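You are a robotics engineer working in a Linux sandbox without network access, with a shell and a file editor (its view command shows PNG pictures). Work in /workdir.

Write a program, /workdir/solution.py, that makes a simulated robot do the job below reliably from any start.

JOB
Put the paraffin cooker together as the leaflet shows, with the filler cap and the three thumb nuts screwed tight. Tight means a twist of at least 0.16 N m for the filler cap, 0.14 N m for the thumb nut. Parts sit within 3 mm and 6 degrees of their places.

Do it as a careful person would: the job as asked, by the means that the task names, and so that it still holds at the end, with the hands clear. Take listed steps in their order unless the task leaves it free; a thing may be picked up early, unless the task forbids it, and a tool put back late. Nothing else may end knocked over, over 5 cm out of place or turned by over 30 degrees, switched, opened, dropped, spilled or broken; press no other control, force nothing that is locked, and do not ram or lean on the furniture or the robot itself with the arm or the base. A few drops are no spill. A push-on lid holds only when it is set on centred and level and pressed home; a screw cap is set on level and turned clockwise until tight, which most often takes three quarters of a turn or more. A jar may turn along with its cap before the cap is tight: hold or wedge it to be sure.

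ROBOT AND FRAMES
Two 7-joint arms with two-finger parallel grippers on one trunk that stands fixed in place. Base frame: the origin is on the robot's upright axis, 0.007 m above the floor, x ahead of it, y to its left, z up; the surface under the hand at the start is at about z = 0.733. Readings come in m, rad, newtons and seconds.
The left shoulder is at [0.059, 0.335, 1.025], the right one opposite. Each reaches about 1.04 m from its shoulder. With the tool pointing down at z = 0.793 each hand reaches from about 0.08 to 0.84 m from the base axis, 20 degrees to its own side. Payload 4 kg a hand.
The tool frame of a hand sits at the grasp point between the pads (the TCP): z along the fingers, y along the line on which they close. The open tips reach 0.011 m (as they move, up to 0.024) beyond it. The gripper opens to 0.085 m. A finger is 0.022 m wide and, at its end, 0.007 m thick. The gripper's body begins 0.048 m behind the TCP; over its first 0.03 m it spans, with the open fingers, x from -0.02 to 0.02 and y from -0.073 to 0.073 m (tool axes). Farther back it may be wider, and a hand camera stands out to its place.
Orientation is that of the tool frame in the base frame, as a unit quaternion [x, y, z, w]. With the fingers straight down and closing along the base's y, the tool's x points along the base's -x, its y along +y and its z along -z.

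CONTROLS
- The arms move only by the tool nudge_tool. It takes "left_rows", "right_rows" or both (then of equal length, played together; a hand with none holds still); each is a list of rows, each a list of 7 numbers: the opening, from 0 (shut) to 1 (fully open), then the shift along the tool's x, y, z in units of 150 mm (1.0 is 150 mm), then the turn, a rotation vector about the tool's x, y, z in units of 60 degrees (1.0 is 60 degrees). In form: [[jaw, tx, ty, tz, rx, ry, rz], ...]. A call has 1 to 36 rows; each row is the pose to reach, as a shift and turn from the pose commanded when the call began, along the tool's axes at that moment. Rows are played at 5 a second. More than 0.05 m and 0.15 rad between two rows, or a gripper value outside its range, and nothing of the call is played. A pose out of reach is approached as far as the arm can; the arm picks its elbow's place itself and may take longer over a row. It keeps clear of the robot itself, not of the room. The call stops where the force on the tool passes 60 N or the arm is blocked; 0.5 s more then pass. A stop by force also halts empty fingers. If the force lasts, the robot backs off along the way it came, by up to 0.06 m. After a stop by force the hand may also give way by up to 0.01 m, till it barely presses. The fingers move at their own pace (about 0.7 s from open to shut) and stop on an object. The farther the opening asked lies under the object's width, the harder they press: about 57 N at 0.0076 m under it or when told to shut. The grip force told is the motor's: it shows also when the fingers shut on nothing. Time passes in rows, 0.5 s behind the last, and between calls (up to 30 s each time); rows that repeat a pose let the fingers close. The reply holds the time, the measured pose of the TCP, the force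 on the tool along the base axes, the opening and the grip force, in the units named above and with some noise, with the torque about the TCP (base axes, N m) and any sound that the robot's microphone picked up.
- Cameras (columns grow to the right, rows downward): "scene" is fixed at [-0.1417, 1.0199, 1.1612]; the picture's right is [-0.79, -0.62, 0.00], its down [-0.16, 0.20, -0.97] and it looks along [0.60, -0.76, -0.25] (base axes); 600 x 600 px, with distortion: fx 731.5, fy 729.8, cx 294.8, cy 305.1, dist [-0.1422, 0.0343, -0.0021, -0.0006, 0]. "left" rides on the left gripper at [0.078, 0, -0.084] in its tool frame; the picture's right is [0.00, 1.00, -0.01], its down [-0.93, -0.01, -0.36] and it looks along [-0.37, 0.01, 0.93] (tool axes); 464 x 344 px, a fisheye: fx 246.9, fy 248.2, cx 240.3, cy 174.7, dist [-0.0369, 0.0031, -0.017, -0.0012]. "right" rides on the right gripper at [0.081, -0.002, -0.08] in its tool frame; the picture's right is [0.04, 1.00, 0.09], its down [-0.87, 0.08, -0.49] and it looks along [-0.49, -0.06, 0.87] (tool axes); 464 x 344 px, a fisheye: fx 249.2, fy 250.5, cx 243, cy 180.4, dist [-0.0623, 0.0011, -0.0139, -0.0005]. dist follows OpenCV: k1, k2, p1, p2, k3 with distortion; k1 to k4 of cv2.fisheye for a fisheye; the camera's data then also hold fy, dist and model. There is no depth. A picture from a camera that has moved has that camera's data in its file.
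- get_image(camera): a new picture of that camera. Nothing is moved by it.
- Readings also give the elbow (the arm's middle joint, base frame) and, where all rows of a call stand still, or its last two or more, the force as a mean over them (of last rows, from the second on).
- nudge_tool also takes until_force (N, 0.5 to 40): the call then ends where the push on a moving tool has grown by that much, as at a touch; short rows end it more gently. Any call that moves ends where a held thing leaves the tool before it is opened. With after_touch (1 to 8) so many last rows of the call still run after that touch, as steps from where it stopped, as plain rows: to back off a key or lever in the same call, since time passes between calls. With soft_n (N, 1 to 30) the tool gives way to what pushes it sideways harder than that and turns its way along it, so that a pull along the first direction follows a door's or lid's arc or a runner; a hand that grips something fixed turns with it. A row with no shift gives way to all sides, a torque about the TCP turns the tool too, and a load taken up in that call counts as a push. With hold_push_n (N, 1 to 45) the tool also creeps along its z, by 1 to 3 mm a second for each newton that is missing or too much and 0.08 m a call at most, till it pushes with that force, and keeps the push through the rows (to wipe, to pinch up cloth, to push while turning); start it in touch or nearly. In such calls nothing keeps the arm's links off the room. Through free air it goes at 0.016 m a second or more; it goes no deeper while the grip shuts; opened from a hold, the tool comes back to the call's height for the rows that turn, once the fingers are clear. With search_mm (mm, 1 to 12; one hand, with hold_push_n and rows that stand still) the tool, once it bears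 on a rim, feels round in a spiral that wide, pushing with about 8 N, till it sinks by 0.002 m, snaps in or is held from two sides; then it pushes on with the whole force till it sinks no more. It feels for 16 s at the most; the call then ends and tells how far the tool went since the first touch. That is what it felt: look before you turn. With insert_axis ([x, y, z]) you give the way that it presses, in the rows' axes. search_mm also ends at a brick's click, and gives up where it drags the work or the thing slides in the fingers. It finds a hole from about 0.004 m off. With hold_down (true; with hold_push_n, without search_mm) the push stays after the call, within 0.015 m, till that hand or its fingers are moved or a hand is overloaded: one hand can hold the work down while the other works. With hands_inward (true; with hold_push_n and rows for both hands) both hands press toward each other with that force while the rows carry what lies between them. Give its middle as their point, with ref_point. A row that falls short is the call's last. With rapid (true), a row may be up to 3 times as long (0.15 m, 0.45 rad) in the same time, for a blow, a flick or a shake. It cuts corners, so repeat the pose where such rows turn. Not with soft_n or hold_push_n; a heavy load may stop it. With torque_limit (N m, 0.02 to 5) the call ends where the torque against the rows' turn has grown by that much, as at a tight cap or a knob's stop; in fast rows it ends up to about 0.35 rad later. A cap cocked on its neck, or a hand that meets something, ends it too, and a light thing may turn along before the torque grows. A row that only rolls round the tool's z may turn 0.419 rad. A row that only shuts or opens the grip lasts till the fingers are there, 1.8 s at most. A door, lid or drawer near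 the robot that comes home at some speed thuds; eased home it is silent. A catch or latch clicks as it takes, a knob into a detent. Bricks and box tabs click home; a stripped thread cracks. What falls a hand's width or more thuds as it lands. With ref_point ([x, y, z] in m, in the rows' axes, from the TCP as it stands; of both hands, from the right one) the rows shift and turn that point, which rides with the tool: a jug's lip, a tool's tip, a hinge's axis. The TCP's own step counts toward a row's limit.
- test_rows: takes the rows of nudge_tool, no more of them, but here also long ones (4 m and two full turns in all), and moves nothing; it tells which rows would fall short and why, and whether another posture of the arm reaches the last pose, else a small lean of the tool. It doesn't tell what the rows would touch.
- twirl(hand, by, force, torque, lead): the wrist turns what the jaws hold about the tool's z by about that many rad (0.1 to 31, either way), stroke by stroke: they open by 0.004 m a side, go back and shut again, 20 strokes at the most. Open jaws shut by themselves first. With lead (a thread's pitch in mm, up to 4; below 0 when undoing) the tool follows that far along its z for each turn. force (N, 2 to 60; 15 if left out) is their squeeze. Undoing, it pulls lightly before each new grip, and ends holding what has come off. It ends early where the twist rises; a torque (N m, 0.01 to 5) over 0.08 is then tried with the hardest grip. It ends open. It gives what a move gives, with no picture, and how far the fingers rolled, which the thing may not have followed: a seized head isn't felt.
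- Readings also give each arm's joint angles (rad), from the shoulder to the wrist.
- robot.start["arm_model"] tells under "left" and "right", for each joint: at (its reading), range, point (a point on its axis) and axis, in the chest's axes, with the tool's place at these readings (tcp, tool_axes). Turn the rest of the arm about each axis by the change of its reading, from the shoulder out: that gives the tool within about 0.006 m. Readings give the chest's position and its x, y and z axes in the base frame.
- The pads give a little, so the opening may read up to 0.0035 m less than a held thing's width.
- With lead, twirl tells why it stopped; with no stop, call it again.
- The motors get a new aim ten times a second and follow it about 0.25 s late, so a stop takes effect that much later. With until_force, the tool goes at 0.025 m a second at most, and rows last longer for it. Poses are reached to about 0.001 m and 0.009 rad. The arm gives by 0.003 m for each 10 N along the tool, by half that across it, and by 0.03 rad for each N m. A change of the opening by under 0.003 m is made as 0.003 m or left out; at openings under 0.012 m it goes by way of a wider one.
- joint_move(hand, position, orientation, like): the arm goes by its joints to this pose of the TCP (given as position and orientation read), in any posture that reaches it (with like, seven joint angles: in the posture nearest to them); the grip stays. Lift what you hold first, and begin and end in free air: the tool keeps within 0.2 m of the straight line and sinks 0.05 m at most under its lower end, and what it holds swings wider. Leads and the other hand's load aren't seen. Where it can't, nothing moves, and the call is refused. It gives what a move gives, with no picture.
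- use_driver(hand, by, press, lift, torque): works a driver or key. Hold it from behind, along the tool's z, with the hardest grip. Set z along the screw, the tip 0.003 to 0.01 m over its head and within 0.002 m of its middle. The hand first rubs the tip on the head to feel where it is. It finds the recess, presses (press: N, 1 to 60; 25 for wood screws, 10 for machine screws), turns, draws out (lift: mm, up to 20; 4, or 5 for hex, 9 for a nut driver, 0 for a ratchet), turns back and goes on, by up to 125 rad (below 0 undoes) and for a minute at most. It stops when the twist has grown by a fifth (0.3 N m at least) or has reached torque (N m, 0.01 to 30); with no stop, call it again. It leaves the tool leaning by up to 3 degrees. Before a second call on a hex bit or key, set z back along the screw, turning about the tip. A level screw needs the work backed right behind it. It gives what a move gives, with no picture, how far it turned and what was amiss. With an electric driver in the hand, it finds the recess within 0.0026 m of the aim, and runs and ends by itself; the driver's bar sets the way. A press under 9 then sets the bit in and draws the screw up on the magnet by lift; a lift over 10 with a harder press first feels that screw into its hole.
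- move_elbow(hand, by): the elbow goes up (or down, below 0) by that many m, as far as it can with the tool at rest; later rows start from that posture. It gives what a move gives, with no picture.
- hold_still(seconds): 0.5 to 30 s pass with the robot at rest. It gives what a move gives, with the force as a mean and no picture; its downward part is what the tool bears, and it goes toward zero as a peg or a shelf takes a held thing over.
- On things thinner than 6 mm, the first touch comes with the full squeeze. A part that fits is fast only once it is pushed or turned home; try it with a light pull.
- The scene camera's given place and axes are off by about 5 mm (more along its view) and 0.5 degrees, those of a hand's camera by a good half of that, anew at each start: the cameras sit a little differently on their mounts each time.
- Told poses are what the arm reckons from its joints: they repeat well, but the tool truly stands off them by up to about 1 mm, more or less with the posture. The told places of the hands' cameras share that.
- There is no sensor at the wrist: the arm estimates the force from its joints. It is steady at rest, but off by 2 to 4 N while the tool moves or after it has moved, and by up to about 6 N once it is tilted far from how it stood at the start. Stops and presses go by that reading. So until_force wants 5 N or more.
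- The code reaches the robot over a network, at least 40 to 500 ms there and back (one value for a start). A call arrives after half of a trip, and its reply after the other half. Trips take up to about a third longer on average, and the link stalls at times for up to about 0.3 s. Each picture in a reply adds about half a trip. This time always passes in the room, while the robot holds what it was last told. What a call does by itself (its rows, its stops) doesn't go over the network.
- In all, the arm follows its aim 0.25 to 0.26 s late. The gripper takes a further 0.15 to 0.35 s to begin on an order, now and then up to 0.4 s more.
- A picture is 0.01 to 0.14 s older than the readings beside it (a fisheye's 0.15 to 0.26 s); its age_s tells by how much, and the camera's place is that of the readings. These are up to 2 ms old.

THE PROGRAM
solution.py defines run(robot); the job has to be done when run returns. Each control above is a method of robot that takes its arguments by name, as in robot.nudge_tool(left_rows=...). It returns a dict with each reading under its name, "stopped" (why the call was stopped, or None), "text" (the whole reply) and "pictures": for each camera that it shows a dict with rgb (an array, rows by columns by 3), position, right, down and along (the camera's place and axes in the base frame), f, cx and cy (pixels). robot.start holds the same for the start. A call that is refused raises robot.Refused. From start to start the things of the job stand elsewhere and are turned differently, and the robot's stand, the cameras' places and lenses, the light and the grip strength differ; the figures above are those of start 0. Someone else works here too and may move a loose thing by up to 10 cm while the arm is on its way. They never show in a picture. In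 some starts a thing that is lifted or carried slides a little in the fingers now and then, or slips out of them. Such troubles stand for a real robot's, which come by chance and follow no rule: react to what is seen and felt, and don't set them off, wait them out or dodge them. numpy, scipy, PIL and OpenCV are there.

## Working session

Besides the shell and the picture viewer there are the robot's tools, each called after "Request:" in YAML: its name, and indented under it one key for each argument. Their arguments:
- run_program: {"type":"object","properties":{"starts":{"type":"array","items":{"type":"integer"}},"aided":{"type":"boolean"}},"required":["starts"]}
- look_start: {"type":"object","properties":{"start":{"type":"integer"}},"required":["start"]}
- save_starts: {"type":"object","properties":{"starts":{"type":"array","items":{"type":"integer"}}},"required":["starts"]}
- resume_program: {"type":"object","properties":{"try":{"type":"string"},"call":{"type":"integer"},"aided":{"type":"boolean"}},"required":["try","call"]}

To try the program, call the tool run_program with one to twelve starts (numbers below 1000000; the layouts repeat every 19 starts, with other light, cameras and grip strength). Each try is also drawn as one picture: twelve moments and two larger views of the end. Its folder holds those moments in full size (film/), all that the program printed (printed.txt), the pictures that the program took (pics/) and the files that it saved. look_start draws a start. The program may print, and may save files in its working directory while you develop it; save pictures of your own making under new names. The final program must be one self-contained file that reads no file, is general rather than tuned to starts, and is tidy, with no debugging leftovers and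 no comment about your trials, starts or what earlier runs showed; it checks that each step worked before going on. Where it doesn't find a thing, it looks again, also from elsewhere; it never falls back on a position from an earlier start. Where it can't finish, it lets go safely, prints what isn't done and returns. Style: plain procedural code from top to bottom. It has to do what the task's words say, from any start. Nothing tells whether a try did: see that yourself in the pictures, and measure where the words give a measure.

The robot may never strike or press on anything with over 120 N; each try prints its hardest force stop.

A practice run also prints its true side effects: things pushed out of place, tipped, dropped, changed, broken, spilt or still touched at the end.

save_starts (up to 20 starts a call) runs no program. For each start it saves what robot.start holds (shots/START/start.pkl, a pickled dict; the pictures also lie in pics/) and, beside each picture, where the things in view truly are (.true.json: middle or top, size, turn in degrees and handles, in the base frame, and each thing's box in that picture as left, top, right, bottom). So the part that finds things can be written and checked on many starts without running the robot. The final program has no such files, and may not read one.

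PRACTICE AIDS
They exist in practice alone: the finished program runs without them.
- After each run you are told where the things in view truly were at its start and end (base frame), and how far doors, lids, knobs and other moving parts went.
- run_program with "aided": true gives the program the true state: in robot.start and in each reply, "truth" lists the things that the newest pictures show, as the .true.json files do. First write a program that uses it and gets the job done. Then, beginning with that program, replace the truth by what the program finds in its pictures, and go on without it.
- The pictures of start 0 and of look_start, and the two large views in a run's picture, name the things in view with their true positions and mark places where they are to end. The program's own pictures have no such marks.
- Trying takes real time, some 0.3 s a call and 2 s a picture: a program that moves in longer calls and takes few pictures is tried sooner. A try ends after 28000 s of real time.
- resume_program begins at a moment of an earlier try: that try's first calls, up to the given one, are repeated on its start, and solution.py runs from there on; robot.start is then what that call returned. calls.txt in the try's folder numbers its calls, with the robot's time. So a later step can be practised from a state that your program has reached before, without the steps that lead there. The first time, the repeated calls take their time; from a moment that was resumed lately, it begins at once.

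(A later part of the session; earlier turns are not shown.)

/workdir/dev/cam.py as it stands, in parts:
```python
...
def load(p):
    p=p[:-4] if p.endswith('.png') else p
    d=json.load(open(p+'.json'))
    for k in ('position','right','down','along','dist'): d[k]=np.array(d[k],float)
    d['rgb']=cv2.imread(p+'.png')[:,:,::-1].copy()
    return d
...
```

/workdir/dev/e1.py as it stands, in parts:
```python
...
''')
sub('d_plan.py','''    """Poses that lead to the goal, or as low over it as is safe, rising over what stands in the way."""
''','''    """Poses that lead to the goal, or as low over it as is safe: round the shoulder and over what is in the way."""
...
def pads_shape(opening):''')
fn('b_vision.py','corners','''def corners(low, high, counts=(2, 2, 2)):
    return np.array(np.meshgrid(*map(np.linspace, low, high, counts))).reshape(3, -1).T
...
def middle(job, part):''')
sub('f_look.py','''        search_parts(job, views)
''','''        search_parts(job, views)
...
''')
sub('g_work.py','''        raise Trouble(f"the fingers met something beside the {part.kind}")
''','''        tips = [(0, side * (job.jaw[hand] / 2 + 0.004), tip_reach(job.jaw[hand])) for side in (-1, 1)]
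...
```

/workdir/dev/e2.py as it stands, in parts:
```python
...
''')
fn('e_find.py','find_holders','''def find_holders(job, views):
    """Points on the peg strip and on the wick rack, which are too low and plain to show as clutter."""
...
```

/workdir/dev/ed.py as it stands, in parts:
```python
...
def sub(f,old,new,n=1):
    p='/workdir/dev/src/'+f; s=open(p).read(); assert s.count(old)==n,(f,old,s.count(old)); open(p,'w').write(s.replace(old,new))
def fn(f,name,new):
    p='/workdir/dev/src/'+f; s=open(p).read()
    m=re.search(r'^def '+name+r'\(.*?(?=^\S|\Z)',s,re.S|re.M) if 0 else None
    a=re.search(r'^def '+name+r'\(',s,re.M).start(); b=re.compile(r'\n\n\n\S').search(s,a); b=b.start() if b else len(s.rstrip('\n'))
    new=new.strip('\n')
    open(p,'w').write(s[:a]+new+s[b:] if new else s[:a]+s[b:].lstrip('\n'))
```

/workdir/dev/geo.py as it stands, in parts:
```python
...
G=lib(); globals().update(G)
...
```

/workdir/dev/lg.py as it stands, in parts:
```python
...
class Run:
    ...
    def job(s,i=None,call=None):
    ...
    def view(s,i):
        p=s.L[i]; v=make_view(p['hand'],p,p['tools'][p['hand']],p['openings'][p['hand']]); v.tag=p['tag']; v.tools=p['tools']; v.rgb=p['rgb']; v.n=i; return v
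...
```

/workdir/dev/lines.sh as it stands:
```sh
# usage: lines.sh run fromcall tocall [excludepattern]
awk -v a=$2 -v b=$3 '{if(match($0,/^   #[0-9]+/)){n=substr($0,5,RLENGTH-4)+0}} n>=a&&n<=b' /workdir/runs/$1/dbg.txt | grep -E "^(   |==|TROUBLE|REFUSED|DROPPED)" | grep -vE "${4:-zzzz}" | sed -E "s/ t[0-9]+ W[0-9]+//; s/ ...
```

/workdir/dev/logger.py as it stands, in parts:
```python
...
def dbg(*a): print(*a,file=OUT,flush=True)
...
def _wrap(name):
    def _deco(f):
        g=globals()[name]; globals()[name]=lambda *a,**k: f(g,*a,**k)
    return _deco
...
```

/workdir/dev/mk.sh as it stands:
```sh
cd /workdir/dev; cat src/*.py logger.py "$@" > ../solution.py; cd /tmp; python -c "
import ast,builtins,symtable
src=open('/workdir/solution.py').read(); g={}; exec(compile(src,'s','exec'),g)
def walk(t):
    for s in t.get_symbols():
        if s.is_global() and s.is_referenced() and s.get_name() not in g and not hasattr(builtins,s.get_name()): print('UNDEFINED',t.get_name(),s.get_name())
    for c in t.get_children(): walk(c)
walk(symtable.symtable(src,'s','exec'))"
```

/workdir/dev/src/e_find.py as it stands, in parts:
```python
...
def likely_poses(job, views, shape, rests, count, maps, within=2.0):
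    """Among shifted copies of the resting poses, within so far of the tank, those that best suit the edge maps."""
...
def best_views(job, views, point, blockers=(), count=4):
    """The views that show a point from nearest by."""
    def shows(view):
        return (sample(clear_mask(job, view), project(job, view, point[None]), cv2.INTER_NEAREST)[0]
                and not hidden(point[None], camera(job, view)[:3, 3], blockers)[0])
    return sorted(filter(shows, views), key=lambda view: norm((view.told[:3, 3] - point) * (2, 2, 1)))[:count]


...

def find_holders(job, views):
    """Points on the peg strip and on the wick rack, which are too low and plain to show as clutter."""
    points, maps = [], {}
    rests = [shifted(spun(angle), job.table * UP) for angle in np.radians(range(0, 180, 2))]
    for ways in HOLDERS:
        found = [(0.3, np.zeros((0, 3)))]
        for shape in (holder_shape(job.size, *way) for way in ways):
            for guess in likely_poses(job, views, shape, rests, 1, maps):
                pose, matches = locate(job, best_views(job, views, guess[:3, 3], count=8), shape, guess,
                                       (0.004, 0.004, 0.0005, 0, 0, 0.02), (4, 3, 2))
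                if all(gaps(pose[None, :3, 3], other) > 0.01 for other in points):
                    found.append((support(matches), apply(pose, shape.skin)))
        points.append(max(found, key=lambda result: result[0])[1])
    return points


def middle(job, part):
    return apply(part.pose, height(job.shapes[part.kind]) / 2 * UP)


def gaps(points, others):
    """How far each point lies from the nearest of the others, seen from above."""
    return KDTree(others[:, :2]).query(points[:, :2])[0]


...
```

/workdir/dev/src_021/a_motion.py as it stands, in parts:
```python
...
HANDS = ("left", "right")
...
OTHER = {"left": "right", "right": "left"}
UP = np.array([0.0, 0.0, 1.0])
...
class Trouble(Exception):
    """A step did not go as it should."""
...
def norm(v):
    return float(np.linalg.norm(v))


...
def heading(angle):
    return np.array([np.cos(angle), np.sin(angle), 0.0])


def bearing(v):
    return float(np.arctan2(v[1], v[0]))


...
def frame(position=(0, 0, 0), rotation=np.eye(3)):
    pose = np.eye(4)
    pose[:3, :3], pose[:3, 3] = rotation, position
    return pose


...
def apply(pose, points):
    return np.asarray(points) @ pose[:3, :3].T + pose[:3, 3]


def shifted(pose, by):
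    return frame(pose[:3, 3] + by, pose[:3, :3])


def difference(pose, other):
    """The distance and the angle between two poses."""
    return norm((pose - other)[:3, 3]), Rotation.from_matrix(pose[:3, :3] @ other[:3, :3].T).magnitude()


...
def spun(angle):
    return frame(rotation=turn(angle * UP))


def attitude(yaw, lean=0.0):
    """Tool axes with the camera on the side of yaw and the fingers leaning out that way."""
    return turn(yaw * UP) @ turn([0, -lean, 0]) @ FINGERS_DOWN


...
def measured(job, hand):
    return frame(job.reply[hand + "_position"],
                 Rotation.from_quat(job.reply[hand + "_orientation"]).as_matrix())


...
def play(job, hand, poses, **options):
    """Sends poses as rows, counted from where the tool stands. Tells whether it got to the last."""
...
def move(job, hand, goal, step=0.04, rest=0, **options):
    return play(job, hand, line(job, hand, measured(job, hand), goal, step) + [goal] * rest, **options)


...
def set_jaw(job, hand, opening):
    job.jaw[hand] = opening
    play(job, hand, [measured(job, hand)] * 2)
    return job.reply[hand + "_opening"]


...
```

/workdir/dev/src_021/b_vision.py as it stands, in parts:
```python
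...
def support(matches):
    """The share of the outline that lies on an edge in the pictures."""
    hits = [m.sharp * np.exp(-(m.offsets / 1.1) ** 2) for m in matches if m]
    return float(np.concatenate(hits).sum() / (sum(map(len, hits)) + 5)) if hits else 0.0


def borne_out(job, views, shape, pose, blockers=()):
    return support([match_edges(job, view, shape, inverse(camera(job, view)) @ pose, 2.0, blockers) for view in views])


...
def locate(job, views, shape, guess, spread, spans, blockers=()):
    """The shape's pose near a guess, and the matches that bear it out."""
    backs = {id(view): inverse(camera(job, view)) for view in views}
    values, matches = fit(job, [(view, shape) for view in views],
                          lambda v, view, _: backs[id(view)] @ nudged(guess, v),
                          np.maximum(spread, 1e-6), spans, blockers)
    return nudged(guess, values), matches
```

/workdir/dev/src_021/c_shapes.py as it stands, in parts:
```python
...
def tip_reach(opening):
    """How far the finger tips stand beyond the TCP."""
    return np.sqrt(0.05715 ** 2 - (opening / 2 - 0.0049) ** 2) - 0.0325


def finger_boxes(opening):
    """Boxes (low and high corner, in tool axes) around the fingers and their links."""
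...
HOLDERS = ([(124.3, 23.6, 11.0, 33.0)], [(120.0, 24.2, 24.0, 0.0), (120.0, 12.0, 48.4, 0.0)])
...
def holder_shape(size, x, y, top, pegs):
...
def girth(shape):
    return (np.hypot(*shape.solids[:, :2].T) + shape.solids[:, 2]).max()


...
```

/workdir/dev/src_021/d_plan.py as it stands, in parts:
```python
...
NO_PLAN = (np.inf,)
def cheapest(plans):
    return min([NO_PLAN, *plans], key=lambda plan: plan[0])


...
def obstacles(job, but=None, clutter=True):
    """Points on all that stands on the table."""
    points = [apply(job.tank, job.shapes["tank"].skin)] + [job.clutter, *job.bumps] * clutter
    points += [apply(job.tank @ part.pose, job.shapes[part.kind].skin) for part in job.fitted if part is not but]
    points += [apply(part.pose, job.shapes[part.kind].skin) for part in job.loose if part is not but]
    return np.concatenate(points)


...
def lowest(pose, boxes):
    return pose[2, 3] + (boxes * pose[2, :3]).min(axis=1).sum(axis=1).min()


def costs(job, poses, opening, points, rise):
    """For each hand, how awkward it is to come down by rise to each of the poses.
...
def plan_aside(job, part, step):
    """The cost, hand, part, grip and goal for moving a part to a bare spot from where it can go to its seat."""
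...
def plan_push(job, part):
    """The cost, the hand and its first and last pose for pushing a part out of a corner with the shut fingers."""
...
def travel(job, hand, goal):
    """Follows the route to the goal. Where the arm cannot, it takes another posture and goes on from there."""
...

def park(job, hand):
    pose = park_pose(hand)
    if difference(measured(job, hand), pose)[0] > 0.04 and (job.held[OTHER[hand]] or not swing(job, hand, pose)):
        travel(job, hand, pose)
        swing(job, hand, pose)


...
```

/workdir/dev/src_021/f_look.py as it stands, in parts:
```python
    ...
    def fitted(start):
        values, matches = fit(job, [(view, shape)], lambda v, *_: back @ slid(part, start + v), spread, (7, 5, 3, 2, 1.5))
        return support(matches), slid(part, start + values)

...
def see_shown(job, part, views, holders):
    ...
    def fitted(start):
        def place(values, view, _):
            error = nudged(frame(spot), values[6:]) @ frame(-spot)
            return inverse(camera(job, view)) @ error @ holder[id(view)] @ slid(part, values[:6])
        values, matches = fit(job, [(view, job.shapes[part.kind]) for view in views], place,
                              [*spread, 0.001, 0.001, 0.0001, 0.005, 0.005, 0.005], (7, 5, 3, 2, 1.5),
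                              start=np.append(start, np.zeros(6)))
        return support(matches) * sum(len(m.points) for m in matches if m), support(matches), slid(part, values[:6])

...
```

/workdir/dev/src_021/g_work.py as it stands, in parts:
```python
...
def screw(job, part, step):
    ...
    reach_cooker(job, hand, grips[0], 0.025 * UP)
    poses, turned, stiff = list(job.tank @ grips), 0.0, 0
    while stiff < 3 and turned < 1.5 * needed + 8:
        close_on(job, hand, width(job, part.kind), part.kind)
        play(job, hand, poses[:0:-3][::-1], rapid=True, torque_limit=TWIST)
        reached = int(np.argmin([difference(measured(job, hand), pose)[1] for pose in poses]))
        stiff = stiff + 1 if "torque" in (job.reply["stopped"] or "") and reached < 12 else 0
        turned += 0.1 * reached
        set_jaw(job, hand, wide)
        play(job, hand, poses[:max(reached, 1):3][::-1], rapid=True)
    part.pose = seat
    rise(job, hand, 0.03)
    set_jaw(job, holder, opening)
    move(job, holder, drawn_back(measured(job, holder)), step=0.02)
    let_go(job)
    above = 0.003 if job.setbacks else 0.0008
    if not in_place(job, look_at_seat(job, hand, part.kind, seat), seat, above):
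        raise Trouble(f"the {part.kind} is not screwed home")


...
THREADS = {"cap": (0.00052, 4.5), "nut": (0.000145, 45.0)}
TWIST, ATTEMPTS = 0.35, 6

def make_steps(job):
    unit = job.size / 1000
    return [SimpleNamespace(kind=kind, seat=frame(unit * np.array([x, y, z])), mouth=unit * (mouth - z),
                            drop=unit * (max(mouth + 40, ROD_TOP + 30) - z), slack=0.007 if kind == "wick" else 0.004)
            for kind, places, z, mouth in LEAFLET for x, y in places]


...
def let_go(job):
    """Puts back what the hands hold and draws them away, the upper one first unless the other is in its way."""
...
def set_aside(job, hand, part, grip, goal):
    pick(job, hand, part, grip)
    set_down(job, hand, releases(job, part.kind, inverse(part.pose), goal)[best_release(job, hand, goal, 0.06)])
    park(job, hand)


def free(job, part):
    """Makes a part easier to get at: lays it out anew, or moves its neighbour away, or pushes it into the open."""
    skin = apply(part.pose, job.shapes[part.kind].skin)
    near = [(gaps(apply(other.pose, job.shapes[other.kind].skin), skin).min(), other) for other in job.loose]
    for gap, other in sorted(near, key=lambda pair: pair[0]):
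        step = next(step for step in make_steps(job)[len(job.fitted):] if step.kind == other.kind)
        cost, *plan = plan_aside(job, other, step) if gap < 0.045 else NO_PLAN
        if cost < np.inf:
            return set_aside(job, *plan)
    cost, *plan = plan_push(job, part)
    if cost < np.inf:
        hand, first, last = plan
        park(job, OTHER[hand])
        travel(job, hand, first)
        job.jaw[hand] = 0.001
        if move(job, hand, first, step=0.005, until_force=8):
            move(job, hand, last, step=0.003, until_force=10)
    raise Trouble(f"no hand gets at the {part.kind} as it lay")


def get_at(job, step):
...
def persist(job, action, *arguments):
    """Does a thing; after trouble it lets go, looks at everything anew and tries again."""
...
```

View /workdir/v/a.png

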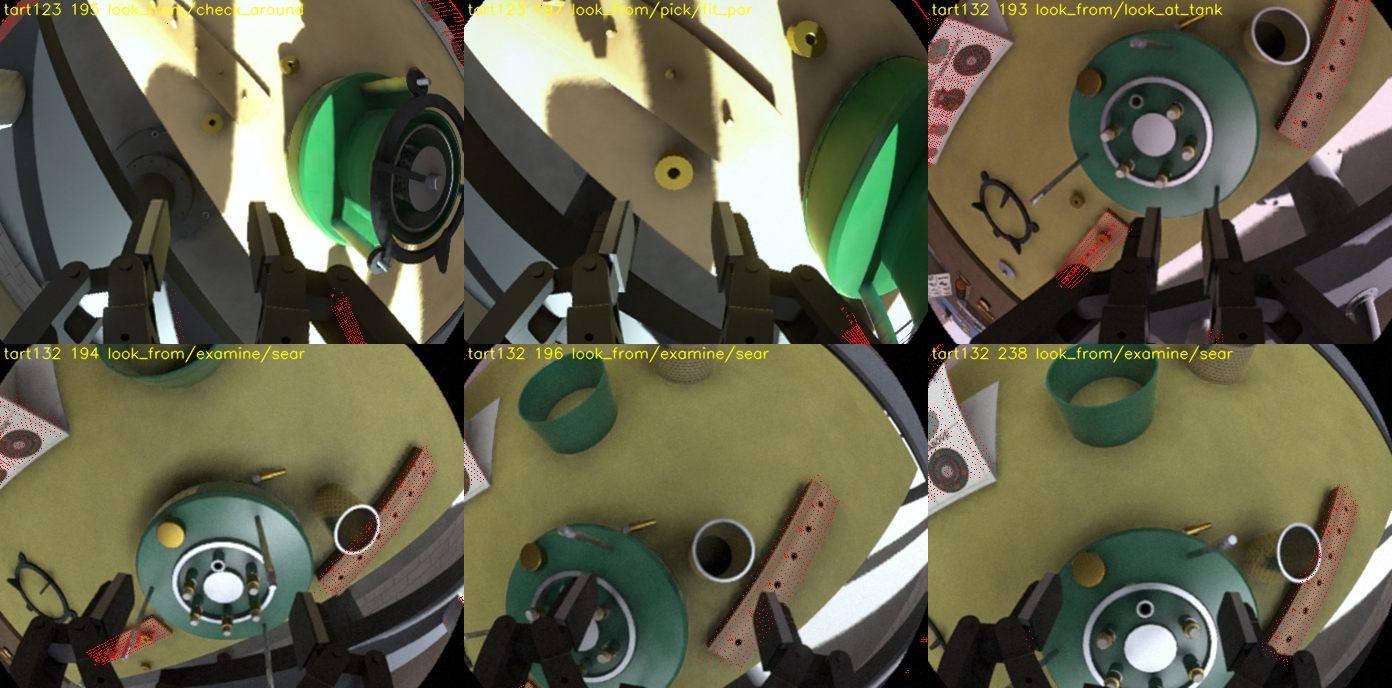

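```bash
cd /workdir/dev; cat > q17.py <<'E'
from lg import *
R=Run('021_start132'); job=R.job(call=528); part=[p for p in job.loose if p.kind=='wick'][0]
G['cheapest_']=G['cheapest']
def ch(plans):
    plans=list(plans)
    for p in plans: print(round(p[0],1),p[1],round(np.degrees(bearing((p[3]-p[2])[:3,3]))),p[2][:3,2].round(2))
    return G['cheapest_'](plans)
G['cheapest']=ch
plan_push(job,part)
skin=apply(part.pose,job.shapes['wick'].skin); pts=obstacles(job,part); c=middle(job,part)
near=job.clutter[gaps(job.clutter,skin)<0.08]; print(len(near),(near-c).round(3)[:12].tolist())
walls=pts[pts[:,2]>job.table+0.004]
for a in range(86,446,30): print(a%360,[round(gaps(skin+by*heading(np.radians(a)),walls).min()*1e3,1) for by in (0,0.025,0.05)],end='; ')
E
OMP_NUM_THREADS=1 python q17.py
```

```text
1114.6 right 84 [-0.4   0.5  -0.76]
inf left 114 [ 0.  0. -1.]
inf left 144 [ 0.  0. -1.]
inf left 174 [ 0.  0. -1.]
inf left -156 [ 0.  0. -1.]
inf left -126 [ 0.  0. -1.]
inf left -96 [ 0.  0. -1.]
inf left -66 [ 0.  0. -1.]
inf left -36 [ 0.  0. -1.]
inf left -6 [ 0.  0. -1.]
inf left 24 [ 0.  0. -1.]
inf left 54 [ 0.  0. -1.]
0 []
86 [np.float64(2.4), np.float64(1.6), np.float64(0.7)]; 116 [np.float64(2.4), np.float64(0.7), np.float64(0.7)]; 146 [np.float64(2.4), np.float64(0.7), np.float64(0.6)]; 176 [np.float64(2.4), np.float64(0.8), np.float64(0.4)]; 206 [np.float64(2.4), np.float64(0.0), np.float64(1.3)]; 236 [np.float64(2.4), np.float64(7.5), np.float64(4.2)]; 266 [np.float64(2.4), np.float64(18.6), np.float64(27.2)]; 296 [np.float64(2.4), np.float64(25.5), np.float64(49.2)]; 326 [np.float64(2.4), np.float64(27.4), np.float64(52.4)]; 356 [np.float64(2.4), np.float64(23.8), np.float64(46.1)]; 26 [np.float64(2.4), np.float64(15.3), np.float64(30.7)]; 56 [np.float64(2.4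), np.float64(3.7), np.float64(8.2)]; 
```

```bash
cd /workdir/dev; cat > e3.py <<'E'
from ed import *
fn('d_plan.py','plan_push','''def plan_push(job, skin, points, level, angles):
    """The cost, the hand and its first and last pose for pushing a thing clear of the points with the shut fingers."""
    centre, plans = np.append((skin.min(axis=0) + skin.max(axis=0))[:2] / 2, level), []
    walls, pads = points[points[:, 2] > skin[:, 2].min() + 0.004], finger_boxes(0)[1:3]
    for angle, length in [(angle, length) for angle in angles for length in (0.035, 0.06)]:
        way, across = heading(angle), heading(angle + np.pi / 2)
        room = [gaps(skin + share * (length - 0.008) * way, walls).min() for share in (0.5, 1)]
        if room[0] < 0.004 or room[1] < 0.009:
            continue
        behind = centre - (((centre - skin) @ way).max() + 0.017) * way
        aside = min(0.35 * np.ptp(skin @ across), 0.013) * across
        firsts = [frame(behind + side * aside, attitude(angle + yaw, lean)) @ frame(-tip_reach(0) * UP)
                  for side in (0, -1, 1) for yaw in np.radians(range(0, 360, 30)) for lean in (0, 0.35, 0.7, -0.4)]
        firsts = [shifted(pose, (level - lowest(pose, pads)) * UP) for pose in firsts]
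        cost = costs(job, firsts, 0, obstacles(job), 0.08) + sum(
            costs(job, [shifted(pose, share * length * way) for pose in firsts], 0, points, 0.08) for share in (0.5, 1))
        i, j = np.unravel_index(cost.argmin(), cost.shape)
        plans.append((cost[i, j] / 3 + 0.05 / room[1] + 0.2 / length, HANDS[i], firsts[j], shifted(firsts[j], length * way)))
    return cheapest(plans)


def plan_parting(job, part):
    """The best push that gives a part room: on the part itself, or on the tank if it lies beside that."""
    skin, points = apply(part.pose, job.shapes[part.kind].skin), obstacles(job)
    tank, away = apply(job.tank, job.shapes["tank"].skin), bearing(job.tank[:3, 3] - middle(job, part))
    plans = [plan_push(job, skin, obstacles(job, part), skin[:, 2].min() + 0.003, away + np.radians(range(0, 360, 30)))]
    if gaps(skin, tank).min() < 0.035:
        plans.append(plan_push(job, tank, points[np.hypot(*(points - job.tank[:3, 3]).T[:2]) > 0.107 * job.size],
                               job.table + 0.035, away + np.radians(range(-60, 61, 20))))
    return cheapest(plans)
''')
fn('g_work.py','free','''def free(job, part):
    """Makes a part easier to get at: lays it out anew, or moves a neighbour away, or pushes it or the tank aside."""
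    skin = apply(part.pose, job.shapes[part.kind].skin)
    near = [(gaps(apply(other.pose, job.shapes[other.kind].skin), skin).min(), other) for other in job.loose]
    for gap, other in sorted(near, key=lambda pair: pair[0]):
        step = next(step for step in make_steps(job)[len(job.fitted):] if step.kind == other.kind)
        cost, *plan = plan_aside(job, other, step) if gap < 0.035 + 0.01 * job.setbacks else NO_PLAN
        if cost < np.inf:
            return set_aside(job, *plan)
    cost, *plan = plan_parting(job, part)
    if cost < np.inf:
        hand, first, last = plan
        park(job, OTHER[hand])
        travel(job, hand, first)
        job.jaw[hand] = 0.001
        if move(job, hand, first, step=0.005, until_force=8):
            move(job, hand, last, step=0.003, until_force=15)
            move(job, hand, shifted(measured(job, hand), 0.15 * (first - last)[:3, 3]))
    raise Trouble(f"no hand gets at the {part.kind} as it lay")
''')
sub('g_work.py','''        set_jaw(job, hand, wide)
        play(job, hand, poses[:max(reached, 1):3][::-1], rapid=True)
''','''        set_jaw(job, hand, wide)
        play(job, hand, poses[:reached:3][::-1], rapid=True)
        if reached == 0 or difference(measured(job, hand), poses[0])[0] > 0.0015:
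            move(job, hand, poses[0], rest=1)
''')
sub('g_work.py','''    let_go(job)
    above =''','''    park(job, hand)
    above =''')
sub('g_work.py','TWIST, ATTEMPTS = 0.35, 6','TWIST, ATTEMPTS = 0.35, 8')
E
python e3.py; sh mk.sh t_full.py; cat > q17.py <<'E'
from lg import *
import time
R=Run('021_start132'); job=R.job(call=528); part=[p for p in job.loose if p.kind=='wick'][0]
G['cheapest_']=G['cheapest']
def ch(plans):
    plans=list(plans)
    print([(round(p[0],1),p[1],round(np.degrees(bearing((p[3]-p[2])[:3,3]))),round(norm((p[3]-p[2])[:3,3]),3)) for p in plans if p[0]<np.inf],len(plans))
    return G['cheapest_'](plans)
G['cheapest']=ch
t=time.time(); plan_parting(job,part); print(time.time()-t)
E
OMP_NUM_THREADS=1 python q17.py
```

```text
[(np.float64(10.1), 'left', 14, 0.035), (np.float64(13.3), 'left', 44, 0.035)] 12
[(np.float64(11.8), 'left', 134, 0.035), (np.float64(8.9), 'left', 154, 0.035), (np.float64(6.5), 'left', 154, 0.06), (np.float64(10.6), 'left', 174, 0.035), (np.float64(9.4), 'left', 174, 0.06)] 5
[(np.float64(10.1), 'left', 14, 0.035), (np.float64(6.5), 'left', 154, 0.06)] 2
7.629240036010742
```

```bash
cd /workdir/dev; ls t_*; cat > t_res.py <<'E'
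_RUN,_CALL,_STEPS='021_start132',528,1
@_wrap('new_job')
def _j2(g,robot):
    job=g(robot); d=_pk.loads(_pk.load(open('/workdir/runs/%s/log.pkl'%_RUN,'rb'))[1]['states'][_CALL]); vars(job).update(d); CALLS[0]=_CALL; return job
def assemble(job):
    for step in make_steps(job)[job.done:][:_STEPS]:
        if len(job.fitted)==job.done: persist(job, fit_part, step)
        if step.kind in THREADS: persist(job, screw, job.fitted[-1], step)
        job.done += 1
_wrap('run')(_guard)
E
sh mk.sh t_res.py
```

```text
t_drop.py
t_flip.py
t_full.py
t_nonut.py
```

Request:
resume_program:
  try: "021_start132"
  call: 528
  aided: true

```text
start 132: the program ran to its end; ended at 6115 s after 1771 calls; force stops 0; side effects: none; picture: runs/022_start132/film.png
truly, at the start (base frame, m): paraffin cooker tank middle [0.465, 0.171, 0.826], turned 109.0 degrees; wick middle [0.299, 0.367, 0.763], turned 110.0 degrees; wick middle [0.541, -0.289, 0.763], turned -54.0 degrees; wick middle [0.639, -0.081, 0.763], turned 7.0 degrees; wick middle [0.545, -0.165, 0.763], turned 26.0 degrees; wick middle [0.74, -0.15, 0.763], turned 8.0 degrees; wick middle [0.601, -0.194, 0.763], turned 66.0 degrees; narrow burner sleeve middle [0.484, 0.02, 0.783], turned -88.0 degrees; wide burner sleeve middle [0.767, -0.061, 0.783], turned -158.0 degrees; cooker chimney middle [0.73, 0.119, 0.784], turned -76.0 degrees; flame spreader middle [0.563, -0.001, 0.755], turned 43.0 degrees; pot stand middle [0.495, 0.551, 0.757], turned 15.0 degrees; spacer middle [0.317, 0.529, 0.797], turned -125.0 degrees; spacer middle [0.315, 0.493, 0.797], turned 129.0 degrees; spacer middle [0.332, 0.466, 0.797], turned -101.0 degrees; filler cap middle [0.654, -0.155, 0.751], turned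 169.0 degrees
truly, at the end (base frame, m): paraffin cooker tank middle [0.464, 0.166, 0.826], turned -11.0 degrees; wick middle [0.428, 0.172, 0.824], turned -42.0 degrees; wick middle [0.488, 0.193, 0.824], turned -125.0 degrees; wick middle [0.476, 0.131, 0.824], turned -73.0 degrees; wick middle [0.499, 0.158, 0.824], turned -54.0 degrees; wick middle [0.451, 0.2, 0.824], turned -43.0 degrees; wick middle [0.361, 0.624, 0.749], turned 64.0 degrees; narrow burner sleeve middle [0.6, 0.673, 0.783], turned 62.0 degrees; wide burner sleeve middle [0.767, -0.061, 0.783], turned -158.0 degrees; cooker chimney middle [0.73, 0.119, 0.784], turned -76.0 degrees; flame spreader middle [0.384, 0.72, 0.755], turned 123.0 degrees; pot stand middle [0.495, 0.551, 0.757], turned 15.0 degrees; spacer middle [0.317, 0.529, 0.797], turned -125.0 degrees; spacer middle [0.315, 0.493, 0.797], turned 129.0 degrees; spacer middle [0.332, 0.466, 0.797], turned -101.0 degrees; filler cap middle [0.448, 0.085, 0.809], turned -108.0 degrees
Trouble: no hand gets at the wick as it lay.
Trouble: no hand gets at the wick as it lay.
Trouble: no hand gets at the wick as it lay.
Trouble: no hand gets at the wick as it lay.
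Trouble: no hand gets at the wick as it lay.
Trouble: no hand gets at the wick as it lay.
Trouble: the wick does not go into its place.
Trouble: the wick does not go into its place.
Stopped: trying again did not help. Not done: wick, narrow sleeve, wide sleeve, chimney, spreader, spacer, spacer, spacer, stand, nut, nut, nut
```

```bash
cd /workdir/dev; grep -E "^(== (free|set_aside|pick|put|turn_tank)|TROUBLE in fit|DROPPED)|EXAMINED|INSPECTED|free/|   tank " ../runs/022_start132/dbg.txt | sed -E "s/ t[0-9]+ W[0-9]+//; s/  +/ /g; s/, /,/g; s/size.*//; s/the force on.*/FORCE/; s/ Tz [-0-9.]+//" | cut -c1-140 | head -70
```

```text
== free 528 0 wick
TROUBLE in fit_part no hand gets at the wick as it lay
 EXAMINED wick 41 [0.545 0.083 0.748] [0.1 0.99 0. ] [-0.6 0.4 -1.4 0.1 0 0.9] 1.23 -> 0.34
 EXAMINED stand 45 [0.494 0.549 0.754] [-0. 0. 1.] [-1.3 -1.5 2.5 0 0 -0.3] 0.59 -> 0.24
 EXAMINED stand 49 [0.494 0.548 0.754] [-0. -0. 1.] [-1.5 -0.9 2.8 0 0 -0.3] 0.39 -> 0.25
 EXAMINED stand 53 [0.441 0.403 0.757] [-0. 0. 1.] [-0.7 0.2 -0.2 0 0 -0.1] 0.39 -> 0.09
 EXAMINED stand 57 [0.451 0.404 0.757] [-0. 0. 1.] [-0.7 0.1 0.5 0 0 -0.1] 0.36 -> 0.09
 EXAMINED stand 61 [0.359 0.526 0.755] [-0. -0. 1.] [-0.4 -1.1 -0.5 0 0 0.6] 0.34 -> 0.09
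 EXAMINED stand 65 [0.354 0.516 0.757] [-0. 0. 1.] [2.3 8.6 -0.1 0 0 -5.7] 0.32 -> 0.08
 EXAMINED stand 69 [0.386 0.635 0.757] [-0. -0. 1.] [-0.9 9.7 0.2 0 0 -6.1] 0.32 -> 0.07
 EXAMINED stand 73 [0.442 0.403 0.757] [0. 0. 1.] [0.4 0 -0.1 0 0 0.5] 0.31 -> 0.09
 EXAMINED wick 128 [0.546 0.083 0.75 ] [0.11 0.99 0. ] [-0.1 0.6 1.2 0.3 0 1.6] 1.24 -> 0.29
 EXAMINED wide sleeve 132 [ 0.767 -0.062 0.782] [-0. 0. 1.] [-0.8 -0.4 0.4 0 0 0] 1.22 -> 0.38
 EXAMINED chimney 136 [0.731 0.12 0.784] [ 0. -0. 1.] [0.5 0.7 1.2 0 0 0] 1.08 -> 0.39
 EXAMINED stand 140 [0.495 0.548 0.754] [ 0. -0. 1.] [-1.4 -1.1 1.7 0 0 -0.6] 0.73 -> 0.25
 EXAMINED stand 144 [ 0.777 -0.807 0.755] [-0. -0. 1.] [-4.7 1.2 -4.5 0 0 -10.4] 0.41 -> 0.08
 EXAMINED stand 148 [0.495 0.548 0.754] [0. 0. 1.] [-0.6 -0.8 2.6 0 0 -0.2] 0.39 -> 0.24
 EXAMINED stand 152 [0.451 0.404 0.756] [-0. 0. 1.] [-1.6 0.5 -0.7 0 0 -0.8] 0.39 -> 0.09
 EXAMINED stand 156 [0.44 0.403 0.757] [-0. 0. 1.] [-1.3 0.2 0 0 0 -0.6] 0.38 -> 0.09
 EXAMINED stand 160 [0.328 0.352 0.764] [ 0. -0. 1.] [1.8 -1.6 6.2 0 0 -0.5] 0.32 -> 0.08
 EXAMINED stand 164 [0.358 0.526 0.756] [-0. 0. 1.] [-0.7 -0.8 -0.1 0 0 0.8] 0.31 -> 0.09
 tank [462.7 168.7 738.4 -0. -0. 15.9] [-0.4 -0.2 -4.9 0 0 0.3] 
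== free 878 166 wick
 #880 free/get_at l p [0.5316,0.0606,0.7739] F [-0.6,-2.2,1.4] w 0.0 e [-0.4 -0.5 -0.2] 
 #881 free/get_at l p [0.5666,0.0698,0.7742] F [-0.4,-3.0,-0.6] w 0.0 e [0.7 0.3 0.1] 
 #882 free/get_at l p [0.5613,0.0681,0.7749] F [1.3,-2.6,-1.9] w 0.0 e [-0.2 -0.4 0.7] 
TROUBLE in fit_part no hand gets at the wick as it lay
 EXAMINED wick 207 [0.551 0.085 0.748] [-0.94 0.35 0.01] [-0.8 0.4 -1.8 0.1 0.2 -0.3] 1.07 -> 0.34
 EXAMINED stand 211 [0.495 0.549 0.754] [-0. -0. 1.] [-1.2 -0.8 2.2 0 0 -0.3] 0.51 -> 0.25
 EXAMINED stand 215 [0.495 0.548 0.754] [-0. -0. 1.] [-1.2 -2.0 2.9 0 0 -0.4] 0.50 -> 0.25
 EXAMINED stand 219 [0.451 0.404 0.757] [-0. 0. 1.] [-1.6 0.1 -0.9 0 0 -0.6] 0.37 -> 0.09
 EXAMINED stand 223 [0.441 0.403 0.757] [0. 0. 1.] [-0.5 0.1 -0.2 0 0 0.1] 0.37 -> 0.09
 EXAMINED stand 227 [0.358 0.526 0.756] [-0. 0. 1.] [-0.6 -2.5 -0.7 0 0 1.8] 0.32 -> 0.09
 EXAMINED stand 231 [0.355 0.516 0.756] [-0. 0. 1.] [2.7 8.0 -2.4 0 0 -5.3] 0.32 -> 0.08
 EXAMINED stand 235 [0.452 0.404 0.757] [0. 0. 1.] [-1.1 -0.2 0.4 0 0 -0.4] 0.32 -> 0.09
 EXAMINED stand 239 [0.387 0.636 0.757] [-0. -0. 1.] [-0.1 10.9 0.7 0 0 -7.2] 0.31 -> 0.07
 EXAMINED stand 243 [0.385 0.42 0.756] [-0. -0. 1.] [-0.2 0.4 -1.3 0 0 0.1] 0.31 -> 0.08
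 EXAMINED wide sleeve 298 [ 0.767 -0.061 0.782] [0. 0. 1.] [-0.1 -0.2 0.9 0 0 0] 1.19 -> 0.41
 EXAMINED stand 302 [0.494 0.548 0.754] [0. 0. 1.] [-2.2 1.3 -0.5 0 0 -2.6] 1.05 -> 0.24
 EXAMINED wick 306 [0.551 0.085 0.748] [-0.94 0.35 0.01] [-1.1 0.6 -2.0 0.2 0.4 0.4] 1.03 -> 0.38
 EXAMINED chimney 310 [0.732 0.12 0.784] [ 0. -0. 1.] [0.4 1.0 2.4 0 0 0] 0.83 -> 0.39
 EXAMINED stand 314 [ 0.78 -0.806 0.76 ] [0. 0. 1.] [-2.3 1.8 -2.7 0 0 -2.9] 0.45 -> 0.08
 EXAMINED stand 318 [0.451 0.404 0.757] [-0. 0. 1.] [-1.2 0.3 0.2 0 0 -0.6] 0.40 -> 0.09
 EXAMINED stand 322 [0.441 0.403 0.757] [0. 0. 1.] [-0.6 0.2 -0.2 0 0 0] 0.37 -> 0.09
 EXAMINED stand 326 [0.495 0.548 0.754] [0. 0. 1.] [-0.3 -0.9 3.1 0 0 -0.2] 0.35 -> 0.25
 EXAMINED stand 330 [0.451 0.404 0.757] [0. 0. 1.] [-1.2 0.2 0.2 0 0 -0.5] 0.32 -> 0.09
 EXAMINED stand 334 [0.324 0.346 0.769] [0. 0. 1.] [-1.4 -6.6 11.9 0 0 -5.8] 0.31 -> 0.07
 tank [462.3 169.1 739.1 -0. -0. 15.8] [-0.4 0.4 0.7 0 0 -0.1] 
== free 1237 336 wick
 #1241 free/get_at r p [0.5762,0.0992,0.7716] F [-0.3,0.5,0.9] w 0.0 e [0.1 0.1 0.4] 
 #1242 free/get_at r p [0.5618,0.0408,0.7708] F [0.2,0.5,0.4] w 0.0 e [-0.2 0. -0.4] 
 #1243 free/get_at r p [0.5641,0.049,0.7706] F [-0.3,0.3,2.1] w 0.0 e [ 0.2 -0.5 -0.2] 
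TROUBLE in fit_part no hand gets at the wick as it lay
 EXAMINED wick 377 [0.544 0.079 0.75 ] [-0.22 0.98 -0. ] [-0.5 0.4 0.9 0.1 0 0.9] 1.06 -> 0.30
 EXAMINED stand 381 [0.495 0.549 0.754] [-0. 0. 1.] [-0.3 -1.1 2.4 0 0 -0.2] 0.65 -> 0.24
 EXAMINED stand 385 [0.495 0.549 0.754] [-0. -0. 1.] [-1.2 -0.8 2.7 0 0 -0.4] 0.38 -> 0.24
 EXAMINED stand 389 [0.441 0.403 0.757] [-0. 0. 1.] [-0.8 0 -0.3 0 0 -0.2] 0.37 -> 0.09
 EXAMINED stand 393 [0.451 0.404 0.757] [0. 0. 1.] [-0.8 0.4 0.1 0 0 -0.1] 0.37 -> 0.09
 EXAMINED stand 397 [0.359 0.527 0.756] [-0. 0. 1.] [-0.6 -0.8 -0.4 0 0 0.5] 0.34 -> 0.09
 EXAMINED stand 401 [0.452 0.404 0.757] [0. 0. 1.] [-0.9 -0.1 0.1 0 0 -0.4] 0.31 -> 0.09
 EXAMINED stand 405 [0.354 0.516 0.757] [-0. 0. 1.] [2.5 8.9 -1.9 0 0 -6.0] 0.30 -> 0.08
 EXAMINED wick 460 [0.544 0.079 0.75 ] [-0.21 0.98 0. ] [-0.4 0.1 0.7 0.1 0 0.1] 1.25 -> 0.27
 EXAMINED stand 464 [0.494 0.549 0.754] [-0. -0. 1.] [-1.7 -1.1 1.8 0 0 -0.5] 0.70 -> 0.24
 EXAMINED stand 468 [0.451 0.404 0.756] [-0. 0. 1.] [-1.4 0.3 -0.6 0 0 -0.6] 0.40 -> 0.09
 EXAMINED stand 472 [ 0.779 -0.806 0.759] [ 0. -0. 1.] [-2.5 2.2 -1.0 0 0 -3.9] 0.39 -> 0.08
 EXAMINED stand 476 [0.441 0.403 0.757] [-0. 0. 1.] [-0.1 -0.1 0.6 0 0 0.2] 0.37 -> 0.09
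 EXAMINED stand 480 [0.328 0.352 0.764] [-0. 0. 1.] [1.4 -1.1 5.8 0 0 -0.3] 0.32 -> 0.08
 EXAMINED stand 484 [0.451 0.404 0.757] [0. 0. 1.] [-1.4 0 -0.2 0 0 -0.6] 0.31 -> 0.09
 EXAMINED stand 488 [0.359 0.527 0.756] [-0. 0. 1.] [-0.1 -0.5 -0.6 0 0 0.4] 0.31 -> 0.09
 tank [462.7 168.8 738.5 0. -0. 16. ] [0.4 -0.3 -0.6 0 0 0.2] 
```

```bash
cd /workdir/dev; sed -i 's/vars(job).update(d); CALLS/vars(job).update(d); job.shapes=make_shapes(job.size); CALLS/' t_res.py; sed -i 's/^_wrap(.run.)(_guard)/ATTEMPTS=4\n&/' t_res.py; sh mk.sh t_res.py; rm -rf ../runs/022_start132/pics
```

```text
(no output)
```

Request:
resume_program:
  try: "021_start132"
  call: 528
  aided: true

```text
start 132: the program ran to its end; ended at 1670 s after 144 calls; force stops 0; side effects: none; picture: runs/023_start132/film.png
truly, at the start (base frame, m): paraffin cooker tank middle [0.465, 0.171, 0.826], turned 109.0 degrees; wick middle [0.299, 0.367, 0.763], turned 110.0 degrees; wick middle [0.541, -0.289, 0.763], turned -54.0 degrees; wick middle [0.639, -0.081, 0.763], turned 7.0 degrees; wick middle [0.545, -0.165, 0.763], turned 26.0 degrees; wick middle [0.74, -0.15, 0.763], turned 8.0 degrees; wick middle [0.601, -0.194, 0.763], turned 66.0 degrees; narrow burner sleeve middle [0.484, 0.02, 0.783], turned -88.0 degrees; wide burner sleeve middle [0.767, -0.061, 0.783], turned -158.0 degrees; cooker chimney middle [0.73, 0.119, 0.784], turned -76.0 degrees; flame spreader middle [0.563, -0.001, 0.755], turned 43.0 degrees; pot stand middle [0.495, 0.551, 0.757], turned 15.0 degrees; spacer middle [0.317, 0.529, 0.797], turned -125.0 degrees; spacer middle [0.315, 0.493, 0.797], turned 129.0 degrees; spacer middle [0.332, 0.466, 0.797], turned -101.0 degrees;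 filler cap middle [0.654, -0.155, 0.751], turned 169.0 degrees
truly, at the end (base frame, m): paraffin cooker tank middle [0.417, 0.188, 0.826], turned 21.0 degrees; wick middle [0.383, 0.174, 0.824], turned -9.0 degrees; wick middle [0.423, 0.224, 0.824], turned -99.0 degrees; wick middle [0.445, 0.165, 0.824], turned -38.0 degrees; wick middle [0.411, 0.152, 0.824], turned -103.0 degrees; narrow burner sleeve middle [0.484, 0.02, 0.783], turned -88.0 degrees; wide burner sleeve middle [0.767, -0.061, 0.783], turned -158.0 degrees; cooker chimney middle [0.73, 0.119, 0.784], turned -76.0 degrees; flame spreader middle [0.384, 0.72, 0.755], turned 123.0 degrees; pot stand middle [0.495, 0.551, 0.757], turned 15.0 degrees; spacer middle [0.317, 0.529, 0.797], turned -125.0 degrees; spacer middle [0.315, 0.493, 0.797], turned 129.0 degrees; spacer middle [0.332, 0.466, 0.797], turned -101.0 degrees; filler cap middle [0.447, 0.112, 0.809], turned -76.0 degrees; thumb nut middle [0.437, 0.35, 0.75], turned 61.0 degrees; thumb nut middle [0.369, 0.346, 0.761], turned 113.0 degrees
Trouble: no hand gets at the wick as it lay.
```

```bash
cd /workdir/dev; cat > sm.sh <<'E'
# usage: sm.sh run [maxlines]  - outline of a run
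grep -E "^(== (free|set_aside|pick|put|turn_tank|screw)|TROUBLE in (fit|screw|let)|DROPPED)|EXAMINED|INSPECTED|free/|   tank |look_at_seat [a-z]+ \[" /workdir/runs/$1/dbg.txt | sed -E "s/ t[0-9]+ W[0-9]+//; s/  +/ /g; s/, /,/g; s/size.*//; s/the force on.*/FORCE/; s/ Tz [-0-9.]+//" | cut -c1-130 | head -${2:-30}
E
sh sm.sh 023_start132
```

```text
== free 528 0 wick
 #530 free/get_at l p [0.5767,0.1275,0.8025] F [-1.0,-1.3,-0.5] w 0.0 e [ 0.8 -0.3 -0.2] 
 #531 free/get_at l p [0.5247,0.1537,0.8038] F [6.6,-2.1,2.2] w 0.0 e [ 2.6 -0.6 1.1] 
 #532 free/get_at l p [0.5293,0.151,0.803] F [-0.2,-0.3,2.2] w 0.0 e [-3.5 1.3 -0.8] 
TROUBLE in fit_part no hand gets at the wick as it lay
 EXAMINED wick 41 [0.545 0.083 0.75 ] [0.13 0.99 0. ] [1.4 0.1 0.7 0.1 0 2.2] 1.42 -> 0.52
 tank [417. 187.8 743.5 -0. 0. 18.2] [-46.0 18.9 0.2 0 0 2.5] 
== turn_tank 623 43 -1.5707963267948966
== pick 635 46 right wick lean 1.50
 INSPECTED wick 51 [0.0 0 -0.9 0 -0.2 0] 35s
== put 656 53 right wick
 look_at_seat wick [55,56] [0.0 0.3 0 -0.5 0.1 0] 0.47 [0.3,0.56] [45,61]
```

```bash
cd /workdir/dev; python - <<'E'
from ed import *
fn('d_plan.py','plan_parting','''def plan_parting(job, part):
    """A push that gives a part room: on the tank if the part lies beside that, or else on the part itself."""
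    skin, points = apply(part.pose, job.shapes[part.kind].skin), obstacles(job)
    tank, away = apply(job.tank, job.shapes["tank"].skin), bearing(job.tank[:3, 3] - middle(job, part))
    if gaps(skin, tank).min() < 0.035:
        others = points[gaps(points, job.tank[None, :3, 3]) > girth(job.shapes["tank"]) + 0.002]
        plan = plan_push(job, tank, others, job.table + 0.035, away + np.radians(range(-60, 61, 20)))
        if plan[0] < np.inf:
            return plan
    return plan_push(job, skin, obstacles(job, part), skin[:, 2].min() + 0.003, away + np.radians(range(0, 360, 30)))
''')
E
sh mk.sh t_full.py; OMP_NUM_THREADS=1 python - <<'E'
from lg import *
for run in ('021_start123','021_start115','021_start117'):
    R=Run(run); job=R.job(44); views=[R.view(i) for i in range(42)]; maps={}
    rests = [shifted(spun(angle), job.table * UP) for angle in np.radians(range(0, 180, 2))]
    for ways in HOLDERS:
      for way in ways:
        shape=holder_shape(job.size,*way); out=[]
        for g in likely_poses(job,views,shape,rests,3,maps):
            p,m=locate(job,best_views(job,views,g[:3,3],count=8),shape,g,(0.004, 0.004, 0.0005, 0, 0, 0.02), (4, 3, 2)); out.append((p[:2,3].round(2).tolist(),round(support(m),2),sum(len(k.points) for k in m if k)))
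        print(run[-3:],way[2],out)
E
```

```text
123 11.0 [([0.12, 0.49], 0.31, 372), ([0.12, 0.5], 0.22, 358), ([0.34, 0.22], 0.46, 751)]
123 24.0 [([0.44, -0.66], 0.18, 611), ([0.76, -0.69], 0.26, 635), ([0.38, 0.58], 0.19, 549)]
123 48.4 [([0.36, -0.32], 0.57, 656), ([0.39, -0.32], 0.46, 625), ([0.56, -0.84], 0.17, 284)]
115 11.0 [([0.34, -0.37], 0.26, 702), ([0.37, 0.14], 0.47, 767), ([0.12, -0.44], 0.17, 353)]
115 24.0 [([0.34, -0.37], 0.66, 699), ([0.47, -0.78], 0.38, 243), ([0.17, -0.09], 0.1, 535)]
115 48.4 [([0.37, -0.36], 0.24, 639), ([0.26, -0.37], 0.22, 517), ([0.38, -0.34], 0.22, 658)]
117 11.0 [([0.54, 0.2], 0.45, 674), ([0.48, -0.36], 0.25, 761), ([0.2, 0.34], 0.35, 495)]
117 24.0 [([0.47, -0.36], 0.63, 760), ([0.47, -0.34], 0.49, 757), ([0.54, 0.19], 0.25, 683)]
117 48.4 [([0.49, -0.37], 0.25, 650), ([0.25, -0.24], 0.28, 513), ([0.49, -0.35], 0.23, 666)]
```

```bash
cd /workdir/dev; python - <<'E'
from ed import *
fn('e_find.py','find_holders','''def find_holders(job, views):
    """Points on the peg strip and on the wick rack, which are too low and plain to show as clutter."""
    points, maps = [], {}
    rests = [shifted(spun(angle), job.table * UP) for angle in np.radians(range(0, 180, 2))]
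    for ways in HOLDERS:
        found = [(150, np.zeros((0, 3)))]
        for shape in (holder_shape(job.size, *way) for way in ways):
            for guess in likely_poses(job, views, shape, rests, 6, maps, within=0.6):
                pose, matches = locate(job, best_views(job, views, guess[:3, 3], count=8), shape, guess,
                                       (0.004, 0.004, 0.0005, 0, 0, 0.02), (4, 3, 2))
                if support(matches) > 0.3:
                    found.append((evidence(matches), apply(pose, shape.skin)))
        points.append(max(found, key=lambda result: result[0])[1])
    return points
''')
sub('b_vision.py','''def borne_out(''','''def evidence(matches):
    """How many points of the outline lie on an edge."""
    return support(matches) * sum(len(m.points) for m in matches if m)


def borne_out(''')
sub('f_look.py','support(matches) * sum(len(m.points) for m in matches if m), support','evidence(matches), support')
E
sh mk.sh t_full.py; cat > q15.py <<'E'
from lg import *
for run in sys.argv[1:]:
    try: R=Run(run); job=R.job(44); views=[R.view(i) for i in range(42)]
    except Exception: continue
    ev=[]; G['evidence']=lambda m:(ev.append(int(support(m)*sum(len(k.points) for k in m if k))),ev[-1])[1]
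    H=find_holders(job,views); sp=np.array([p.pose[:3,3] for p in job.loose if p.kind=='spacer'])
    print(run[-3:],'spacer gap %.3f'%gaps(sp,H[0]).max(),[((p.mean(0)-job.tank[:3,3])*100).round().tolist() if len(p) else None for p in H],ev,flush=True)
E
(OMP_NUM_THREADS=1 python q15.py $(ls ../runs | grep ^020) > /tmp/a.txt &  OMP_NUM_THREADS=1 python q15.py $(ls ../runs | grep -E "^(018|021)") > /tmp/b.txt; wait; cat /tmp/a.txt /tmp/b.txt | sed 's/\.0\([],]\)/\1/g; s/, /,/g')
```

```text
100 spacer gap 0.003 [[-18,29,1],[-16,-27,2]] [519,238,123,566,443,407,292,206,182,199,119,162]
101 spacer gap 0.004 [[-12,35,1],[-24,-20,2]] [435,551,373,146]
102 spacer gap 0.004 [[-16,23,1],[-23,-32,2]] [503,320,514,392,141,195,145]
103 spacer gap 0.002 [[-8,31,1],[-21,-23,2]] [341,441]
104 spacer gap 0.004 [[-13,24,1],[-11,-30,4]] [508,418,229,161,206,255,238,208,428,312,296,357,312]
106 spacer gap 0.004 [[-23,25,1],[-18,-27,2]] [245,357,205,160]
110 spacer gap 0.003 [[-11,31,1],[-21,-25,2]] [547,227,191,171,271,515,416,284,281,281,275,276,124]
113 spacer gap 0.003 [[-12,25,1],[-3,-22,2]] [493,381,381,228,224,531,287,421,233,229,247,185,211,204,231,152]
t95 spacer gap 0.004 [[-19,19,1],[-13,-31,3]] [331,226,236,202,345,119,107]
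t96 spacer gap 0.003 [[-17,21,1],[-20,-30,2]] [473,442,224,160]
t97 spacer gap 0.004 [[-6,27,1],[-16,-23,2]] [495,484,367,163,132]
t99 spacer gap 0.004 [[-19,26,1],[-15,-34,2]] [365,237,172,411,307,273,130,196,185,112]
t77 spacer gap 0.003 [[-17,21,1],[-20,-30,2]] [444,377,239,246]
t79 spacer gap 0.003 [[-14,27,1],[-21,-30,2]] [555,141,404,112,448,364,363,266,216,173,240]
t83 spacer gap 0.004 [[-16,23,1],[-23,-32,2]] [348,307,196,507,378,379,220,112,118]
t85 spacer gap 0.004 [[-13,24,1],[-11,-30,4]] [521,424,162,268,211,464,339,400,304,294]
115 spacer gap 0.003 [[-17,21,1],[-20,-30,2]] [363,460,247,244]
117 spacer gap 0.003 [[-14,27,1],[-21,-30,2]] [300,140,481,370,367,245,128]
119 spacer gap 0.003 [[-18,29,1],[-16,-27,2]] [448,254,435,344,340,263,224,214]
123 spacer gap 0.004 [[-13,24,1],[-11,-30,4]] [343,370,288,340,156,251]
125 spacer gap 0.004 [[-24,25,1],[-18,-27,2]] [427,551,231]
127 spacer gap 0.003 [[-10,30,1],[-16,-24,2]] [425,219,248,518,215,207,138,122]
132 spacer gap 0.003 [[-12,25,1],[-3,-22,2]] [456,360,361,296,425,212,342,223,225,159]
```

```bash
cd /workdir/dev; sh mk.sh t_full.py; rm -rf src_024; cp -r src src_024
```

```text
(no output)
```

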